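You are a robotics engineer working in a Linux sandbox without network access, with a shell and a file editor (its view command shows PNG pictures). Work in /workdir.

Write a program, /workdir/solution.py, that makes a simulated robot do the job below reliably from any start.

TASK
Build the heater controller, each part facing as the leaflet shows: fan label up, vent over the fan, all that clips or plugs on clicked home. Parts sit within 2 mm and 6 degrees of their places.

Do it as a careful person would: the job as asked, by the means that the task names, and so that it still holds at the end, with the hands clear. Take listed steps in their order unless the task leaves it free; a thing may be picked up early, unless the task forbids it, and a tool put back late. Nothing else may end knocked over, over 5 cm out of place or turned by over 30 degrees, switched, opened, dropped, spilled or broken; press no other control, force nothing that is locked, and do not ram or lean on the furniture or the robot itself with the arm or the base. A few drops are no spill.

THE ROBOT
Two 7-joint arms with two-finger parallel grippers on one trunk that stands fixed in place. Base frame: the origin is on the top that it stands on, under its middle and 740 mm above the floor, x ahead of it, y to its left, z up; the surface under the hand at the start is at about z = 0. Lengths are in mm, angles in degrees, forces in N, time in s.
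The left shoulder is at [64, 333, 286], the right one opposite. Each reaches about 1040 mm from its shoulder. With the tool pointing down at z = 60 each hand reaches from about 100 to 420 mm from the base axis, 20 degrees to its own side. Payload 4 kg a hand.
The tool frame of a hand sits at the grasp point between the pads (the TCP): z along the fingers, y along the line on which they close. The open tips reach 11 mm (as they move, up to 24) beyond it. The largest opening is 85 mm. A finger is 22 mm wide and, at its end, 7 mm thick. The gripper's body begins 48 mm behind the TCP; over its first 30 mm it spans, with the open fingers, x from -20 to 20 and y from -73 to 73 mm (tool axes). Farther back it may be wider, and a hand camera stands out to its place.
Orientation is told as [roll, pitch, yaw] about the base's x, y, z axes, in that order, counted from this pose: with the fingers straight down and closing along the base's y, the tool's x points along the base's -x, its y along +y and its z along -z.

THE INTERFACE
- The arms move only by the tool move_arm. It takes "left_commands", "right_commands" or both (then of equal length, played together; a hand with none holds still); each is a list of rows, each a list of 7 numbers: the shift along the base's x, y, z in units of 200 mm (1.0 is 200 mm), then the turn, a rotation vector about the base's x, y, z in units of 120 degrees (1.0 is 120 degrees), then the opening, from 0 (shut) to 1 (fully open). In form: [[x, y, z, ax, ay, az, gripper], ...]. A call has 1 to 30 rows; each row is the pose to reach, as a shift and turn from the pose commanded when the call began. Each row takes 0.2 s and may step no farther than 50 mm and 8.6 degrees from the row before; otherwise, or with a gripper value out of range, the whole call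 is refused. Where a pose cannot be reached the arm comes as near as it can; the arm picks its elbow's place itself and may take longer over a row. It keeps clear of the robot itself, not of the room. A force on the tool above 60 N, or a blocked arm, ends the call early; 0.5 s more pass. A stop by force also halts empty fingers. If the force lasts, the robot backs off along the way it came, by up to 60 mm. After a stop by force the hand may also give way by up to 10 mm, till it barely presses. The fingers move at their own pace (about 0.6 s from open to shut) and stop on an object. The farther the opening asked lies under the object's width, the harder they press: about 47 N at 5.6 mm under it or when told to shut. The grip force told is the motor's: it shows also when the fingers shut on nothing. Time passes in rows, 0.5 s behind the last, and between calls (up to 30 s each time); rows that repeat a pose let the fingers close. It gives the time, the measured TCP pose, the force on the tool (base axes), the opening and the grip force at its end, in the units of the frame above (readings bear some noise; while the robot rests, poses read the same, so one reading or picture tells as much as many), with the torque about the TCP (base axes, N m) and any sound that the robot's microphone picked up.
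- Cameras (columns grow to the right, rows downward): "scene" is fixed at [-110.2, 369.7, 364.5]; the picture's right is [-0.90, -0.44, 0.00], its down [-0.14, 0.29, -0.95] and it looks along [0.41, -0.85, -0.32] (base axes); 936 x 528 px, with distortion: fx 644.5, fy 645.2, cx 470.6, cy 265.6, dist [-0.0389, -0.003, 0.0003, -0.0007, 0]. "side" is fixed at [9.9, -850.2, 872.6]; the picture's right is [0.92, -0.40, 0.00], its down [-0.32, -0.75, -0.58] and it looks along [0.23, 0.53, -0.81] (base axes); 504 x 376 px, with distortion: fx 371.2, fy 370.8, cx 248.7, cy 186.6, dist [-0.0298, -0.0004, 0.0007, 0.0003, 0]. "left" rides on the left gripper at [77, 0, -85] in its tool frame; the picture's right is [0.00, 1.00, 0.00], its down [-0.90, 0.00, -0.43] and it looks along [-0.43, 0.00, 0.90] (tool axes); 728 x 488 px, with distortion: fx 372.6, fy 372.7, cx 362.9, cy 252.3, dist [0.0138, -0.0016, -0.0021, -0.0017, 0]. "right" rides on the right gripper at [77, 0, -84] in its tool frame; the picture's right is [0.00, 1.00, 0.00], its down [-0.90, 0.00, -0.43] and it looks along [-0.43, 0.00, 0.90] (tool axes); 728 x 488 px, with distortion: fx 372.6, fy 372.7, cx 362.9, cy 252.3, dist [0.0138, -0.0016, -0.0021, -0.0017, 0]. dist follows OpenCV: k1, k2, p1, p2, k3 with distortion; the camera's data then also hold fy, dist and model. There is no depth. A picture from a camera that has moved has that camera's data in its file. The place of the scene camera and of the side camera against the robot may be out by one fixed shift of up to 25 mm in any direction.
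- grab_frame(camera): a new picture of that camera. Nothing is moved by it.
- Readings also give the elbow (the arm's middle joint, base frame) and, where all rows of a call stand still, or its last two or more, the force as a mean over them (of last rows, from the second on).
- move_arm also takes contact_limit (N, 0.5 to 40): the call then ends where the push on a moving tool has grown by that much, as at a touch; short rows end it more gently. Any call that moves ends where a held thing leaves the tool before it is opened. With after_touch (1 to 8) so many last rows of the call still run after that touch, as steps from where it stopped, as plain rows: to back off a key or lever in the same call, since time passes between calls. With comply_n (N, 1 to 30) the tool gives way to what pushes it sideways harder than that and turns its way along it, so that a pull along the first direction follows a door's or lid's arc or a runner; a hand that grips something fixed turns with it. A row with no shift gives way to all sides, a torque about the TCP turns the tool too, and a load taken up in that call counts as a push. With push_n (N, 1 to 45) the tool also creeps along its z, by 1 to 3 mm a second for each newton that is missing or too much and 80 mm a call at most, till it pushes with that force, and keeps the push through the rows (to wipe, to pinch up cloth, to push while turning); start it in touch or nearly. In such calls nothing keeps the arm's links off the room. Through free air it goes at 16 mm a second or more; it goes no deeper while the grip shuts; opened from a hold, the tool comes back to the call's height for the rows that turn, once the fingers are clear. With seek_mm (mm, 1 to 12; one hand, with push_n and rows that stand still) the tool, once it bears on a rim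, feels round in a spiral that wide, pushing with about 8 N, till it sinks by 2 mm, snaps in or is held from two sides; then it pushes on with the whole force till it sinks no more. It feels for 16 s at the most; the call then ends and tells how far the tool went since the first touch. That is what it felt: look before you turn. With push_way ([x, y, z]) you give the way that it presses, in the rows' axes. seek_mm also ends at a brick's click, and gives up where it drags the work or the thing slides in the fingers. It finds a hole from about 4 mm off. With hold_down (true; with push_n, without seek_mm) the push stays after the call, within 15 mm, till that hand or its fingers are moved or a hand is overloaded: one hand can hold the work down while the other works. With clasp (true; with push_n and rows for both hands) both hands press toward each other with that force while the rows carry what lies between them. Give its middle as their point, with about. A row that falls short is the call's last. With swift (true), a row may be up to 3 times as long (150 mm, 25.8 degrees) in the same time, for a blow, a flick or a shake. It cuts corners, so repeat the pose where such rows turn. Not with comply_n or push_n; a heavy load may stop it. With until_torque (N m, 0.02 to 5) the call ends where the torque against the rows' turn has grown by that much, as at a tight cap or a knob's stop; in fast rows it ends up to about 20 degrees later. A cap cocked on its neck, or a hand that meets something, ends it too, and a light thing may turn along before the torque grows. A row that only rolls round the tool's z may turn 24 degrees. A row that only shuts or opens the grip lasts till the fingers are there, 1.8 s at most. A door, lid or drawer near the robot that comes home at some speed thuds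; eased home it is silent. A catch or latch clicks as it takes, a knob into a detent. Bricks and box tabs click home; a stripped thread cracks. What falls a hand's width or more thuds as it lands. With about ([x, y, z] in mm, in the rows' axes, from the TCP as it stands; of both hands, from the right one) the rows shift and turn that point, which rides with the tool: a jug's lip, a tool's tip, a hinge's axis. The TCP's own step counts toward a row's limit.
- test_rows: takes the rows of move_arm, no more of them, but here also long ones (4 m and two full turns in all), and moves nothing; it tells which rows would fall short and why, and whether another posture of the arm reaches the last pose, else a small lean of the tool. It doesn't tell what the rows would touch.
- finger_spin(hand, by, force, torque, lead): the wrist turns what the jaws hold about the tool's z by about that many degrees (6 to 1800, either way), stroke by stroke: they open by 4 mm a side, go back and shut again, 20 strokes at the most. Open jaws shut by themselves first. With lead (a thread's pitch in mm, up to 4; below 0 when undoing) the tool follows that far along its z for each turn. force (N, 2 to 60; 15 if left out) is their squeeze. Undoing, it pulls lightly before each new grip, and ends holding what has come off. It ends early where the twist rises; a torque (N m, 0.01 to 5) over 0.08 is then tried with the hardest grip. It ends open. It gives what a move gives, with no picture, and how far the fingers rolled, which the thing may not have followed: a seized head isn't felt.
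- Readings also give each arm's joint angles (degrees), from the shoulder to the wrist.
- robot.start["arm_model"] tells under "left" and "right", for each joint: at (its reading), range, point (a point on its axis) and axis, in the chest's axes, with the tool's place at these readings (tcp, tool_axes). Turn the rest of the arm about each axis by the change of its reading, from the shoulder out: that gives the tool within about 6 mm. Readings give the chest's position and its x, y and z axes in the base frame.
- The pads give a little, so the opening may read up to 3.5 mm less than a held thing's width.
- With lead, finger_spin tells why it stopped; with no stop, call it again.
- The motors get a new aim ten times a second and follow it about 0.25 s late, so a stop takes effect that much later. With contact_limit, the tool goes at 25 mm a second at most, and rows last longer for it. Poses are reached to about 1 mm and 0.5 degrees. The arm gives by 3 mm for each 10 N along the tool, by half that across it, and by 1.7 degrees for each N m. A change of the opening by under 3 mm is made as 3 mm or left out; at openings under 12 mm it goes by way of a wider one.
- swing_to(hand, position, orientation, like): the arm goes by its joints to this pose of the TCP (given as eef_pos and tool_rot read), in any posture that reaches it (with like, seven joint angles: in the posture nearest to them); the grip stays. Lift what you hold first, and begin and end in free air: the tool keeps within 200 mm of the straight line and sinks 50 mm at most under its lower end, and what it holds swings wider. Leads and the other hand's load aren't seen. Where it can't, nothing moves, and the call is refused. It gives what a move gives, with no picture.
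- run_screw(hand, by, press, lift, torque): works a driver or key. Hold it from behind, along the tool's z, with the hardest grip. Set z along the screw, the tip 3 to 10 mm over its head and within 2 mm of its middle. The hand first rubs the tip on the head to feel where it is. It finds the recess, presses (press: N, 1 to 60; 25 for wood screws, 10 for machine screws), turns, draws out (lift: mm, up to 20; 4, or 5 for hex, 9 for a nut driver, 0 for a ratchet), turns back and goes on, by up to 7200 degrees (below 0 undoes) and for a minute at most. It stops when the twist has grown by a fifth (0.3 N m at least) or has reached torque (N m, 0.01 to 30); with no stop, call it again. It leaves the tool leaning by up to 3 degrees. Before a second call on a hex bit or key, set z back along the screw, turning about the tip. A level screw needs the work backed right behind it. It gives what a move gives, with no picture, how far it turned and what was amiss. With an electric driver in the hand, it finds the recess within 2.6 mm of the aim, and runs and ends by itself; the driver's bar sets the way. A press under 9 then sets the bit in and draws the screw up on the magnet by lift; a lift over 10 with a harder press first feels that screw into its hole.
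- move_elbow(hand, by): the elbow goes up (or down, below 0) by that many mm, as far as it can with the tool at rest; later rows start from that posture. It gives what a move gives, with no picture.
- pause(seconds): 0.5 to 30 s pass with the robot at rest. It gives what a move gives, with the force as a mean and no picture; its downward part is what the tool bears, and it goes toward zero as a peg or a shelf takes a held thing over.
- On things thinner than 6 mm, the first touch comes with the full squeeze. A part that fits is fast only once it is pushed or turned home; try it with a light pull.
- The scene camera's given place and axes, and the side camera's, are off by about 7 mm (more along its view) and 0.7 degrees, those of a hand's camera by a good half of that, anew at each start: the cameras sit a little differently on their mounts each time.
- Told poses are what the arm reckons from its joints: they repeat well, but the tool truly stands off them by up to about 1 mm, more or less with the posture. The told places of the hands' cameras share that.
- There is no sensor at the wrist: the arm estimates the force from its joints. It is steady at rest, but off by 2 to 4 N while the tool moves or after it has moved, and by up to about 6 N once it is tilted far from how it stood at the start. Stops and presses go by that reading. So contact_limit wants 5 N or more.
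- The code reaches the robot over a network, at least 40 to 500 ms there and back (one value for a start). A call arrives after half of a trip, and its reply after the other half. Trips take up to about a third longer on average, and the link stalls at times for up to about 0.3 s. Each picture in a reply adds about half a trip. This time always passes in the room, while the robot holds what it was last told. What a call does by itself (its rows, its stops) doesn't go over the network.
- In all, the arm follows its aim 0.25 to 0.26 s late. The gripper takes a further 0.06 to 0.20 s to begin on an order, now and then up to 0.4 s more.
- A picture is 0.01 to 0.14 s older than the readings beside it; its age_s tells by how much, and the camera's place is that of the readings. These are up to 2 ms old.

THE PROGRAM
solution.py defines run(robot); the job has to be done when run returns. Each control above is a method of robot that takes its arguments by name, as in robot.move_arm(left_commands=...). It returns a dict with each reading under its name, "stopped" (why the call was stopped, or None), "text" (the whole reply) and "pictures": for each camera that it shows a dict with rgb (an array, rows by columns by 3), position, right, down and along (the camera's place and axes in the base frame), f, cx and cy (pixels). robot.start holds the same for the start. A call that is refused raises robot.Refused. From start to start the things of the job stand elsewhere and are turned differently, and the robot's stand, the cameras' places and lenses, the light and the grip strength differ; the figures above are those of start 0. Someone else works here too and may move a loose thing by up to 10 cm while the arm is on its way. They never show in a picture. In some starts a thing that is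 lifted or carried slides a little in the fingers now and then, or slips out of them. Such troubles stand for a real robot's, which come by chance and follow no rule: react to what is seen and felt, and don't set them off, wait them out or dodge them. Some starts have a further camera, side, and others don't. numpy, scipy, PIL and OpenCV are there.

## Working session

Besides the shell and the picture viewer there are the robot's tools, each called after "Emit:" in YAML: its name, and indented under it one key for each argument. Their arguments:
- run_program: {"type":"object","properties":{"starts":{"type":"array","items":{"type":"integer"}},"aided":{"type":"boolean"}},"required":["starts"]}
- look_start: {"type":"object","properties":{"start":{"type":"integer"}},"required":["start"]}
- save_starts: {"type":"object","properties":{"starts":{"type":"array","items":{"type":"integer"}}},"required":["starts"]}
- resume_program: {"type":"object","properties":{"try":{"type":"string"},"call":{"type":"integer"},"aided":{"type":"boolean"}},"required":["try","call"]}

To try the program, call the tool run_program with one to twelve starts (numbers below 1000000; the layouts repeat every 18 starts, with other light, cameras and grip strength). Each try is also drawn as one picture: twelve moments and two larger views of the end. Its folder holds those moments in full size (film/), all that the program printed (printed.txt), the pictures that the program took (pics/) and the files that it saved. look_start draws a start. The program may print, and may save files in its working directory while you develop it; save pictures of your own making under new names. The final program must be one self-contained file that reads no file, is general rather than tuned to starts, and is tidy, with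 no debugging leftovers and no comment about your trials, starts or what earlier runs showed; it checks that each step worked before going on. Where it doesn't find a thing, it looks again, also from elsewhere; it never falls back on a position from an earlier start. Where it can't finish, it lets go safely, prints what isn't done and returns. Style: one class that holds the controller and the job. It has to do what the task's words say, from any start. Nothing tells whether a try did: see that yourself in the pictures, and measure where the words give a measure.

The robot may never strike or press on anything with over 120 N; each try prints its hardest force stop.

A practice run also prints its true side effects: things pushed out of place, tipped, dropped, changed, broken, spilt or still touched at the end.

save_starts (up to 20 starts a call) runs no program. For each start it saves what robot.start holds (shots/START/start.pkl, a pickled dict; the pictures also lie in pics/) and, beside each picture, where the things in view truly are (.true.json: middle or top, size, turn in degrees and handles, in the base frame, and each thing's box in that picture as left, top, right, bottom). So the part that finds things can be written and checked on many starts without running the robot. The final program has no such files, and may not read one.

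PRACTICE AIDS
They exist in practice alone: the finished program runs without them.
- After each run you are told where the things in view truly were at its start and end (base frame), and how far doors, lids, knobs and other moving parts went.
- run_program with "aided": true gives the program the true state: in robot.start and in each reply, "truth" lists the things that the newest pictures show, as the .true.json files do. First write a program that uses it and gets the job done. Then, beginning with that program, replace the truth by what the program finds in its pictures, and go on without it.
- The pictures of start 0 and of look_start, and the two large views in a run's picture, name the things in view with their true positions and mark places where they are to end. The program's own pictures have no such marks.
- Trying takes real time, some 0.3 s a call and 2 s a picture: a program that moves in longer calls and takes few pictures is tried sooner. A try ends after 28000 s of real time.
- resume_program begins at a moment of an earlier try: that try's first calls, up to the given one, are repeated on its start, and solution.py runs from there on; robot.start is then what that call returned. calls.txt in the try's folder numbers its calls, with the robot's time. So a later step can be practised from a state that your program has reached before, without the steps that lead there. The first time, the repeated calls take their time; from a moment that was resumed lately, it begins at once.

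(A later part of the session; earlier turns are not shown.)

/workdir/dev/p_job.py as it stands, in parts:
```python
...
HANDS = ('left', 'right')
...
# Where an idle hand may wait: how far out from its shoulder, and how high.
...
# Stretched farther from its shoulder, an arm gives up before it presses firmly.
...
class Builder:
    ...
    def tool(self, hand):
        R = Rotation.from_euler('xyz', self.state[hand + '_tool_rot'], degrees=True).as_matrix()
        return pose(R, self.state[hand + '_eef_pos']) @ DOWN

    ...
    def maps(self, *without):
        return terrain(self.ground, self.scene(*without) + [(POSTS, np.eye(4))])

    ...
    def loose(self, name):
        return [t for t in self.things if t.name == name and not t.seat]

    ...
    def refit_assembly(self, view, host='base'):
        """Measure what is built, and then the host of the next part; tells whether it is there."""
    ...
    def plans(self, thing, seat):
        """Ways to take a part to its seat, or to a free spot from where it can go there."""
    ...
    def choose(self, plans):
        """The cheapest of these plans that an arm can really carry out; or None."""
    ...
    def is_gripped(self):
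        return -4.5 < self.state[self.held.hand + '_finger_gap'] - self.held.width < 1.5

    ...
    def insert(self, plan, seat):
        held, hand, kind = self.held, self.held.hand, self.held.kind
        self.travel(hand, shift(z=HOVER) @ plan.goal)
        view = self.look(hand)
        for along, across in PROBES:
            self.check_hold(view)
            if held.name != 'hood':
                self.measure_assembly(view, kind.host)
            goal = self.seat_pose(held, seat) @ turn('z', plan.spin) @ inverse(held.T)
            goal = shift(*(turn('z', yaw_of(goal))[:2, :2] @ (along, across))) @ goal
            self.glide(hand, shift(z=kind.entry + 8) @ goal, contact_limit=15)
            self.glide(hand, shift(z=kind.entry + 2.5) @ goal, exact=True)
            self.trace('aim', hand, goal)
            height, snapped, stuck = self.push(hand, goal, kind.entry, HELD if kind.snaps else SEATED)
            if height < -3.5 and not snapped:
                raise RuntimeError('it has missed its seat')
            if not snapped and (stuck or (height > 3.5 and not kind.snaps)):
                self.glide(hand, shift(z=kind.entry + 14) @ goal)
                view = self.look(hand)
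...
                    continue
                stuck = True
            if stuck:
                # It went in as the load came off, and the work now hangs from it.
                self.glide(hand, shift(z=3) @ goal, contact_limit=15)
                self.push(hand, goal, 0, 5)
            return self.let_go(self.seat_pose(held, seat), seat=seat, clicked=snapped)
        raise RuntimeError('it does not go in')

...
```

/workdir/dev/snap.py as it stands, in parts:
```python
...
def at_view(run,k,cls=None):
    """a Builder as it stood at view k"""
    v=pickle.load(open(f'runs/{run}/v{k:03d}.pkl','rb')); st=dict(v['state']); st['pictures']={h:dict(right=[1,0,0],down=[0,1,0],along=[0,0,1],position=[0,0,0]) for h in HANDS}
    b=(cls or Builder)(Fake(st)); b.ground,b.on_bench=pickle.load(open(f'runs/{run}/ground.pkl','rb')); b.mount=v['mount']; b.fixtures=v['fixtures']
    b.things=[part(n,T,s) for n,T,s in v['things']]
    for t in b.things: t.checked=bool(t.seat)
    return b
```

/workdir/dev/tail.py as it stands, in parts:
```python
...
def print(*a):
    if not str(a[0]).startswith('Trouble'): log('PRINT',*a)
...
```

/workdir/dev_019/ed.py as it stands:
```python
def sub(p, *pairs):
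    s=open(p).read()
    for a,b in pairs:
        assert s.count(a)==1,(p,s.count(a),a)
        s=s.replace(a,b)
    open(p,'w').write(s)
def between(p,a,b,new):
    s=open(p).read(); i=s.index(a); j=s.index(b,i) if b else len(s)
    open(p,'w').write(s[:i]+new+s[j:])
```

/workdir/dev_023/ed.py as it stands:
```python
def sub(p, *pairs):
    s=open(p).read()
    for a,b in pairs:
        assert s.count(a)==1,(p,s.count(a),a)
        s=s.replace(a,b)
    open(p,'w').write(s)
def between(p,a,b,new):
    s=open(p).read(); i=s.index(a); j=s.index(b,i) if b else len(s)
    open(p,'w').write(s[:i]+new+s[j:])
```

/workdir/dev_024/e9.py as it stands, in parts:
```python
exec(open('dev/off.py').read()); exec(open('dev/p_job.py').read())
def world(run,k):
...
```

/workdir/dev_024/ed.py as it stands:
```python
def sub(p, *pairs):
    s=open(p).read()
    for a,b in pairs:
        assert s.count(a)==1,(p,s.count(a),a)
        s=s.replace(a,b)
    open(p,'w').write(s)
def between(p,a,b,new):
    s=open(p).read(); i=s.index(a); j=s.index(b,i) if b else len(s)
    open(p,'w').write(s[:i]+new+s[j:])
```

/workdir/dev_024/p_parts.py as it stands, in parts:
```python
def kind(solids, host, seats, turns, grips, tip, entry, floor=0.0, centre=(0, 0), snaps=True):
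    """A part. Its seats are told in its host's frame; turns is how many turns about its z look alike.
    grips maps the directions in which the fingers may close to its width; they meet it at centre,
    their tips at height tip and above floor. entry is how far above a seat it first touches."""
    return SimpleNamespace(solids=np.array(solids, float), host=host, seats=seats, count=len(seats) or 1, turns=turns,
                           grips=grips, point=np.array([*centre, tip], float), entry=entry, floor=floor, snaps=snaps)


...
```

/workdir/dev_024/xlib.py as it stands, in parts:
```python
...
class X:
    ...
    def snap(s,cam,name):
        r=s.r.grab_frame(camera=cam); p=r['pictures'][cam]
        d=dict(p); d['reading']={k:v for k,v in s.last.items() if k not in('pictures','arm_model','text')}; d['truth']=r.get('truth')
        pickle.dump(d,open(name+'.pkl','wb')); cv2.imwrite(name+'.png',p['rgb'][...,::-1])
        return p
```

```bash
cd /workdir && cat > /tmp/e.py <<'EOF'
exec(open('dev/ed.py').read())
sub('dev/p_job.py',
("PARKING = ((460, 230), (380, 230), (400, 345), (320, 200))","PARKING = ((460, 230), (380, 230), (440, 450), (400, 345), (320, 200))"),
("if held.name == 'hood' or not self.is_gripped() or self.refit_assembly(view):","if not kind.snaps or held.name == 'hood' or not self.is_gripped() or self.refit_assembly(view):"))
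EOF
python3 /tmp/e.py && cat > /tmp/p.py <<'EOF'
exec(open('dev/snap.py').read())
for run,k in(('028_start128',77),('028_start164',82),('028_start146',71)):
    b=at_view(run,k); th=b.loose('power')[0]; maps=b.maps(th); t=time.time()
    if k==71: b.things=at_view(run,74).things; th=b.loose('power')[0]
    r=b.choose(b.plans(th,th.kind.seats[0])); print('choose',r and (r.take.hand,r.take.tilt,r.take.direction,r.goal[:3,3]),[b.tool(h)[:3,3].round() for h in HANDS],round(time.time()-t,1)); 
EOF
python3 /tmp/p.py; grep -n "WALL" -B2 -A2 runs/028_start89/log.txt | cut -c1-170 | head -40
```

```text
choose ('left', 0, 0, array([392.2, 140.2,  34.3])) [array([ 60., 790., 230.]), array([ 423., -161.,  345.])] 0.8
choose None [array([ 60., 791., 230.]), array([ 399., -118.,  345.])] 41.8
choose ('left', 0, 0, array([392.2, 140.2,  34.3])) [array([326., 530., 105.]), array([ 423., -161.,  345.])] 0.5
111-  v50 refit relay s=0.68 d [ 0.15 -0.26  0.  ] -0.26 z 8.0
112-   elbow right t=734.8 [49.7, 37.2, -12.8, 114.8, -66.3, 15.4, -71.7]
113:   elbow WALL 120 [379.8, -212.9, 533.1] True
114-   elbow right t=742.0 [34.8, 43.0, -35.0, 121.7, 23.4, -8.0, -157.9]
115-   elbow right t=745.2 [42.3, 42.6, -23.9, 128.9, 32.4, -27.1, -169.3]
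--
121-   elbow right t=769.6 [36.3, 45.5, -30.1, 123.8, 46.0, -17.7, -173.4]
122-   elbow right t=772.1 [26.6, 51.0, -43.7, 119.1, 57.2, -4.6, -174.9]
123:   elbow WALL 90 [411.0, -224.1, 492.0] True
124-   elbow right t=778.8 [32.5, 47.4, -33.9, 113.8, -56.7, 14.5, -57.9]
125-   elbow right t=782.1 [57.0, 41.9, 2.3, 110.2, -71.6, 39.8, -44.8]
```

```bash
cd /workdir && ls && wc -l dev/p_*.py && cat /tmp/p.py && cat dev/snap.py
```

```text
dev
dev_012
dev_015
dev_017
dev_018
dev_019
dev_023
dev_024
pics
runs
shots
solution.py
start0
   403 dev/p_find.py
   338 dev/p_hand.py
    62 dev/p_head.py
   847 dev/p_job.py
    91 dev/p_parts.py
   292 dev/p_vision.py
  2033 total
exec(open('dev/snap.py').read())
for run,k in(('028_start128',77),('028_start164',82),('028_start146',71)):
    b=at_view(run,k); th=b.loose('power')[0]; maps=b.maps(th); t=time.time()
    if k==71: b.things=at_view(run,74).things; th=b.loose('power')[0]
    r=b.choose(b.plans(th,th.kind.seats[0])); print('choose',r and (r.take.hand,r.take.tilt,r.take.direction,r.goal[:3,3]),[b.tool(h)[:3,3].round() for h in HANDS],round(time.time()-t,1)); 
import sys,pickle,glob,time,os
src=open('dev/dry.py').read(); exec(src[:src.index('class Dry')])
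np.set_printoptions(suppress=True,precision=1,linewidth=200)
def at_view(run,k,cls=None):
    """a Builder as it stood at view k"""
    v=pickle.load(open(f'runs/{run}/v{k:03d}.pkl','rb')); st=dict(v['state']); st['pictures']={h:dict(right=[1,0,0],down=[0,1,0],along=[0,0,1],position=[0,0,0]) for h in HANDS}
    b=(cls or Builder)(Fake(st)); b.ground,b.on_bench=pickle.load(open(f'runs/{run}/ground.pkl','rb')); b.mount=v['mount']; b.fixtures=v['fixtures']
    b.things=[part(n,T,s) for n,T,s in v['things']]
    for t in b.things: t.checked=bool(t.seat)
    return b
```

```bash
cd /workdir && cat dev/p_hand.py
```

```text
# ---------------------------------------------------------------- the robot's shape and reach

SHOULDERS = {'left': np.array([60.0, 330, 286]), 'right': np.array([60.0, -330, 286])}
UPPER_ARM, FOREARM, WRIST = 420.8, 314.3, 309.5
# The arms' posts, and between them the trunk: its foot, a pole that leans back, and last the plate that overhangs.
POSTS = np.array(rod('unknown', 100, 0, 700, 60, 330) + rod('unknown', 100, 0, 700, 60, -330)
                 + rod('unknown', 94, 0, 62) + rod('unknown', 72, 62, 92) + rod('unknown', 76, 88, 126, -76)
                 + [box('unknown', 56, 34, z, z + 80, 18 - z / 4)[0] for z in range(114, 520, 80)]
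                 + box('unknown', 182, 54, 88, 114, -15))
SPARE, OVER_PARTS = 8.0, 56.0
DOWN = pose(np.diag([-1.0, 1.0, -1.0]))
# A finger's pieces: width, thickness, and the distances of both ends from the tip.
FINGER = [(22, 7, 0, 13), (22, 13, 13, 40), (28, 28, 40, 56), (28, 36, 50, 66)]
KNUCKLES = (box('unknown', 30, 136, -85, -52)
            + box('unknown', 28, 26, -52, -38, 0, 43) + box('unknown', 28, 26, -52, -38, 0, -43))
PAD = [('black', 22, 0, 1.7, 4, 37.5), ('black', 15, 0, 1.7, 0, 4), ('finger', 22, 1.7, 6.9, 4, 37.5),
       ('black', 14, 6.9, 13, 12, 37.5), ('unknown', 22.2, 0.1, 7, 0.1, 4.5), ('unknown', 22.2, -0.1, 16, 35, 60),
       ('unknown', 14.2, 10.5, 16, 8, 37.5)]


def tip_reach(gap):
    """How far the fingertips stand beyond the TCP at an opening."""
    return np.sqrt(57.0 ** 2 - (gap / 2 - 5.5) ** 2) - 32.5


def finger_solids(gap):
    tip = tip_reach(gap)
    return np.array([box('unknown', width, thick, tip - back, tip - front, 0, side * (gap + thick) / 2)[0]
                     for width, thick, front, back in FINGER for side in (1, -1)])


def pad_solids(gap):
    """The fingertips as the hand's camera sees them: rubber, its carrier, and the link behind that."""
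    tip = tip_reach(gap)
    return np.concatenate([
        box(material, width, outer - inner, tip - back, tip - front, 0, side * (gap + inner + outer) / 2)
        for material, width, inner, outer, front, back in PAD for side in (1, -1)])


def skin(solid, spacing):
    """Points all over a solid's surface."""
    steps = [np.linspace(-1, 1, int(np.ceil(2 * half / spacing)) + 1) for half in solid[3:6]]
    unit = np.stack(np.meshgrid(*steps), -1).reshape(-1, 3)
    unit = unit[np.abs(unit).max(1) == 1]
    if solid[6]:
        unit[:, :2] /= np.maximum(np.linalg.norm(unit[:, :2], axis=1, keepdims=True), 1)
    return solid[:3] + unit * solid[3:6]


@lru_cache(maxsize=None)
def hand_points(gap):
    """The surface of the gripper with its camera and wrist, in the tool frame."""
    body = (box('unknown', 42, max(gap + 62, 130), -78, tip_reach(gap) - 55) + box('unknown', 62, 112, -105, -77)
            + rod('unknown', 84, -142, -103) + rod('unknown', 98, -358, -140)
            + box('unknown', 74, 38, -140, -79, 67) + box('unknown', 28, 42, -125, -82, -42)
            + box('unknown', 42, 94, -172, -138, 59))
    spacings = [2.5] * 2 + [4] * 2 + [7] * 4 + [14] * len(body)
    return np.concatenate([skin(s, d) for s, d in zip(np.r_[finger_solids(gap), body], spacings)])


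@lru_cache(maxsize=None)
def grasp_points(width, spare=SPARE):
    """The room that the hand needs to close on, or open from, a part of this width."""
    return np.concatenate([hand_points(round(width + spare))] + [skin(s, 2.5) for s in finger_solids(width)[:2]])


@lru_cache(maxsize=None)
def part_points(name):
    return np.concatenate([skin(s, max(4, s[3:6].max() / 10)) for s in KINDS[name].solids[:2]])


def stance(position, yaw, tilt=0.0):
    """A tool pose; tilt leans the hand about the line on which it closes, raising its camera."""
    return shift(*position) @ turn('z', yaw) @ DOWN @ turn('y', tilt)


def yaw_of(T):
    return heading(T[:3, 1]) - 90


def tilt_of(T):
    return np.degrees(np.arctan2(T[2, 0], -T[2, 2]))


def wrist_of(hand, T):
    """The wrist as seen from the shoulder, and the hand's roll from the middle of its range."""
    wrist = T[:3, 3] - WRIST * T[:3, 2] - SHOULDERS[hand]
    return wrist, wrap(yaw_of(T) - heading(wrist) - 180)


def behind_pole(hand, out):
    """By how many degrees a direction from a shoulder lies beyond the camera's pole, which crowds the elbow."""
    return np.maximum(heading(out) * (1 if hand == 'right' else -1) - 98, 0)


def strain(hand, T):
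    """A cost that grows near the ends of the arm's range and is infinite beyond them."""
    wrist, roll = wrist_of(hand, T)
    span, out = np.linalg.norm(wrist), np.hypot(*wrist[:2])
    if not 246 < span < 730 or out < 150 or abs(roll) > 166 or abs(heading(wrist)) > 140:
        return np.inf
    rise = np.arctan2(wrist[2], out) + np.arccos((UPPER_ARM ** 2 + span ** 2 - FOREARM ** 2) / (2 * UPPER_ARM * span))
    forearm = wrist - UPPER_ARM * np.append(np.cos(rise) * wrist[:2] / out, np.sin(rise))
    bend = np.degrees(np.arccos(np.clip(forearm @ T[:3, 2] / FOREARM, -1, 1)))
    # An upper arm that passes the vertical may come out of it twisted round.
    if bend > 114 or np.degrees(rise) > 87:
        return np.inf
    return (max(0, 275 - span) / 12 + max(0, span - 695) / 15 + max(0, abs(roll) - 135) / 20
            + max(0, bend - 100) / 10 + max(0, np.degrees(rise) - 76) / 5 + behind_pole(hand, wrist) / 5
            + abs(roll) / 900)


def line(A, B, step=40.0):
    """Poses along the straight way from A to B, a row apart."""
    distance, angle = apart(A, B)
    count = int(max(distance / step, angle / 7.8)) + 1
    motion = np.r_[B[:3, 3] - A[:3, 3], rotation_vector(B[:3, :3] @ A[:3, :3].T)]
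    return [nudged(A, motion * k / count) for k in range(1, count + 1)]


def sweep(hand, A, B, per_row=1):
    """Poses from A to B round the shoulder, turning the hand the way that its range allows."""
    ends = []
    for T in (A, B):
        wrist, roll = wrist_of(hand, T)
        out = T[:3, 3] - SHOULDERS[hand]
        ends.append(np.array([np.hypot(*out[:2]), heading(out), T[2, 3], heading(wrist) + roll + 180, tilt_of(T)]))
    a, change = ends[0], ends[1] - ends[0]
    length = np.linalg.norm([change[0], np.radians(change[1]) * max(a[0], ends[1][0]), change[2]])
    count = per_row * (int(max(length / 42, np.hypot(*change[3:]) / 7.6)) + 1)
    poses = []
    for k in range(1, count + 1):
        radius, azimuth, z, yaw, tilt = a + change * k / count
        poses.append(stance(round_shoulder(hand, radius, azimuth, z), yaw, tilt))
    return poses


def routes(hand, A, B, points, maps):
    """Ways from A to B, up, across and down again, that keep the given tool points clear; best first."""
    if room(maps, apply(shift(z=15) @ B, points)) < 1:
        return
    # Longer ways lead over the height of any part, for one may have been moved.
    far = np.linalg.norm((A - B)[:2, 3]) > 40
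    lowest = max(min(A[2, 3], B[2, 3]), far * max(OVER_PARTS - (points @ T[2, :3]).min() for T in (A, B)))
    middle = np.mean([heading(T[:3, 3] - SHOULDERS[hand]) for T in (A, B)])
    roll = np.mean([wrist_of(hand, T)[1] for T in (A, B)])
    for least in (len(maps), 2, 1):
        for lift in (0, 20, 45, 80, 130, 200, 300):
            z = lowest + lift
            a, b = (shift(z=max(0, z - T[2, 3])) @ T for T in (A, B))
            height = max(a[2, 3], b[2, 3])
            if least == len(maps) and lift > 130:
                break
            for stops in [[a, b]] + [[a, stance(round_shoulder(hand, radius, middle, height), middle + roll + 180), b]
                                     for radius in (400, 300, 520)]:
                way = [P for ends in zip(stops, stops[1:]) for P in sweep(hand, *ends, 4)]
                if all(room(maps, apply(P, points), 12) >= least and np.isfinite(strain(hand, P)) for P in way[2:]):
                    rise, sink = (line(U, V) if apart(U, V)[0] > 1 else [] for U, V in ((A, a), (b, B)))
                    yield rise + rise[-1:] + way[3::4] + [b] + sink


def round_shoulder(hand, radius, azimuth, z):
    return np.append(SHOULDERS[hand][:2] + radius * turn('z', azimuth)[:2, 0], z)


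def grasp(tips, tilt, offset, width, spare, direction=None):
    """A way to be on a part: the fingertips' pose, how far they lean and are off its middle, and their opening."""
    return SimpleNamespace(P=tips @ shift(z=-tip_reach(width)), tilt=tilt, offset=offset, width=width, spare=spare,
                           direction=direction)


def levelled(T, point, closing):
    """A part's pose, turned about a point till a closing direction is level and a face looks up; or None."""
    across = T[:3, 2] if abs(closing @ T[:3, 2]) < 0.5 else T[:3, 0]
    up = max((side * u for u in (across, np.cross(across, closing)) for side in (1, -1)), key=lambda u: u[2])
    if up[2] < 0.82:
        return None
    R = turn('z', heading(closing)) @ pose(np.array([closing, np.cross(up, closing), up]))
    return shift(*point) @ R @ shift(*-point) @ T


def grasps(kind, actual, tilts):
    """Tool poses that take a part as it lies, each with its closing direction, tilt and offset."""
    point, grips = apply(actual, kind.point), kind.grips
    if kind.turns == 1 and actual[2, 2] < 0.7 and size_of(kind.solids).max() < 70:
        point, grips = middle_of(kind.solids, actual), two_ways(*size_of(kind.solids)[:2])
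    for direction, width in grips.items():
        closing = (actual @ turn('z', direction))[:3, 0]
        T = levelled(actual, point, closing)
        if T is None or (kind.turns == ROUND and T[2, 2] < 0.5 and abs(closing[2]) > 0.14):
            continue
        level = max(0.0, apply(T, corners(kind.solids))[:, 2].min()) + (kind.floor if T[2, 2] > 0.9 else 0)
        for tilt in tilts:
            P, steep = stance(point, heading(closing) - 90, tilt), abs(tilt) > 20
            # A leaning finger slides along its end, and then rises, till its low corner is clear.
            sine = P[2, 0]
            slide = np.clip((level + 1.4 - point[2]) / abs(sine) + 11, 0, 6) * np.sign(tilt) if steep else 0
            for offset in (0, 3.5, -3.5) if not steep and kind.turns == 2 else (0,):
                lack = max(-4.0 if abs(tilt) < 30 and abs(T[2, 2]) < 0.5 else 0.0,
                           level + 1.4 + 11 * abs(sine) - (slide + offset) * sine - point[2])
                yield grasp(actual @ inverse(T) @ shift(z=lack) @ P @ shift(slide + offset), tilt, offset, width, SPARE,
                            direction)


def rough_grasps(kind, actual):
    """Tool poses that take a small part by any two opposite sides, also near an end or its top."""
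    point, size = middle_of(kind.solids, actual), size_of(kind.solids)
    sides = [(turn('z', a)[:3, 0], size[a // 90 % 2]) for a in range(0, 360, 15 if kind.turns == ROUND else 90)]
    for axis, width in sides + [(np.array([0, 0, side]), size[2]) for side in (1, -1)]:
        closing = actual[:3, :3] @ axis
        T = levelled(actual, point, closing)
        curved = kind.turns == ROUND and not axis[2] and abs(actual[2, 2]) < 0.7
        if T is None or (curved and abs(closing[2]) > 0.14):
            continue
        heights = apply(T, corners(kind.solids))[:, 2]
        low = max(0.0, heights.min()) + 1.4
        for tip in {max(low, point[2] - 6), point[2] - 2 if curved else heights.max() - 4.5}:
            for tilt, offset in product((0, 15, -15, 30, -30, 45, -45), (0, 4, -4, 8, -8)):
                P = stance((*point[:2], tip), heading(closing) - 90, tilt) @ shift(offset)
                lack = max(0.0, low - P[2, 3] + 11 * abs(P[2, 0]))
                if tip + lack < (point[2] - 1.5 if curved else heights.max() - 4):
                    yield grasp(actual @ inverse(T) @ shift(z=lack) @ P, tilt, offset, width, SPARE / 2)


def clears_plate(way):
    points = apply(way.P, grasp_points(way.width, way.spare))
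    return (np.abs(points - POSTS[-1, :3]) - POSTS[-1, 3:6]).max(1).min() > 4


def presses(kind, T, tilts):
    """Tool poses in which the shut fingers, or their lower edge, bear on the middle of a part's top."""
    above = apply(T, (0, 0, 100))
    top = above - (0, 0, cast(kind.solids, T, above, np.array([[0, 0, -1.0]]))[0][0])
    for direction, tilt, offset in product(range(0, 360, 30), tilts, (0, 3, -3)):
        P = shift(*top) @ turn('z', heading(T[:3, 0]) + direction) @ stance((offset, 0, 0), 0, tilt)
        yield grasp(P @ shift(11 * np.sign(tilt)), tilt, offset, 0, 0, direction)


def rolls(take, T):
    """By how much the hand may roll a part before setting it down, and which of the part's axes is up then."""
    for roll in (0, 90, -90):
        up = (stance((0, 0, 0), 0, take.tilt + roll) @ inverse(take.P) @ T)[2, :3].round()
        if -46 < take.tilt + roll < 58 and (roll == 0 or up[2] > T[2, 2] + 0.5):
            yield roll, up


def touching_down(P, held):
    """A tool pose, raised or lowered till the held part or a finger is at the bench."""
    low = min(lowest(held.kind.solids, P @ held.T), apply(P, grasp_points(held.width))[:, 2].min() - 1.2)
    return shift(z=-low) @ P


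# ---------------------------------------------------------------- the lie of the land

CELL, GRID_CORNER, GRID_SHAPE = 1.5, np.array([-330.0, -1200.0]), (840, 1600)
MARGINS = (1, 2, 4, 8)
LOW_HEAP, WALL = 60.0, 2000.0


def grid_points(every):
    """Points on the bench in the middle of blocks of the height map's cells."""
    i, j = np.meshgrid(*(np.arange(0, n, every) + (every - 1) / 2 for n in GRID_SHAPE), indexing='ij')
    return np.dstack([GRID_CORNER[0] + CELL * i, GRID_CORNER[1] + CELL * j, 0 * i])


def cells(points):
    return np.clip(np.round((points[..., :2] - GRID_CORNER) / CELL), 0, np.array(GRID_SHAPE) - 1).astype(int).T


def bench_seen(view, scene=()):
    """For each block of the height map: 1 where a picture shows bare bench, 2 where it shows something unknown."""
    bench = cv2.morphologyEx(view.bench.astype(np.uint8), cv2.MORPH_OPEN, np.ones((3, 3), np.uint8))
    _, labels, stats, _ = cv2.connectedComponentsWithStats(bench, connectivity=4)
    verdict = np.where((bench > 0) & (stats[labels, 4] > 3000), 1, 2) * ~hidden(view, view.blind + list(scene), 4)
    return cv2.remap(verdict.astype(np.uint8), project(view, grid_points(4)).astype(np.float32), None,
                     cv2.INTER_NEAREST)


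def foreign_heights(views, scene):
    """A height map of all that is neither bench nor a known thing: other work, leaflets, the wall."""
    points, verdicts = grid_points(4), np.array([bench_seen(view, scene) for view in views])
    free, taken = (verdicts == 1).any(0), (verdicts == 2).any(0)
    taken = cv2.morphologyEx((taken & ~free).astype(np.uint8), cv2.MORPH_OPEN, np.ones((3, 3), np.uint8)) > 0
    # The bench is narrowest from its front to the wall, and leaflets lean back that way.
    _, labels, stats, _ = cv2.connectedComponentsWithStats(free.astype(np.uint8))
    top = points[labels == 1 + stats[1:, 4].argmax()]
    back = min((turn('z', a)[:3, 0] for a in range(-88, 90)), key=lambda u: np.ptp(top @ u))
    _, labels, stats, _ = cv2.connectedComponentsWithStats(taken.astype(np.uint8))
    large = taken & (stats[labels, 4] * (4 * CELL) ** 2 > 50000) & (points @ back > 150)
    heights, run = np.where(taken & ~large, LOW_HEAP, 0.0), large
    for step in range(1, 28):
        heights[run] = 20 + 2.0 * 4 * CELL * step
        i, j = np.round(back[:2] * step).astype(int)
        run = run & ~np.roll(free, (i, j), (0, 1))
    heights = np.minimum(heights, 305)
    heights[points @ back > (top @ back).max()] = WALL
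    heights = cv2.dilate(heights.astype(np.float32), np.ones((3, 3), np.uint8))
    on_bench = cv2.morphologyEx(free.astype(np.uint8), cv2.MORPH_CLOSE, np.ones((41, 41), np.uint8)) > 0
    return cv2.resize(heights, GRID_SHAPE[::-1], interpolation=cv2.INTER_NEAREST), on_bench


def from_wall(ground, point):
    """How far a point is from the wall."""
    cell = np.argwhere(ground[::8, ::8] >= WALL)
    return np.linalg.norm(GRID_CORNER + 8 * CELL * cell - point[:2], axis=1).min(initial=np.inf)


def cleared(ground, views, solids, T):
    """The ground without what has turned out to be this part, or bare bench close to it."""
    near = np.linalg.norm((grid_points(4) - middle_of(solids, T))[..., :2], axis=2) < size_of(solids).max() / 2 + 45
    bare = near & np.any([bench_seen(view) == 1 for view in views], axis=0)
    own = terrain(np.zeros_like(ground), [(solids, T)])[2] > 0
    return np.where(own | bare.repeat(4, 0).repeat(4, 1), np.float32(0), ground)


def terrain(ground, scene):
    """Height maps of the ground with things on it, grown sideways by each of the margins."""
    outlines = [apply(T, outline_points(solid)) for solids, T in scene for solid in solids]
    heights = np.zeros_like(ground)
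    for points in sorted(outlines, key=lambda p: p[:, 2].max()):
        outline = np.round((points[:, :2] - GRID_CORNER)[:, ::-1] / CELL * 16).astype(np.int32)
        cv2.fillConvexPoly(heights, cv2.convexHull(outline), float(points[:, 2].max()), shift=4)
    maps, heights = [], np.maximum(heights, ground)
    for step in range(1, MARGINS[-1] + 1):
        if step > 1:
            shape = cv2.MORPH_RECT if step % 2 else cv2.MORPH_CROSS
            heights = cv2.dilate(heights, cv2.getStructuringElement(shape, (3, 3)))
        if step in MARGINS:
            maps.append(heights)
    return maps


def room(maps, points, above=0.8):
    """With how many of the margins the points stay over the terrain."""
    i, j = cells(points)
    return next((k for k, heights in enumerate(maps) if (points[:, 2] < heights[i, j] + above).any()), len(maps))
```

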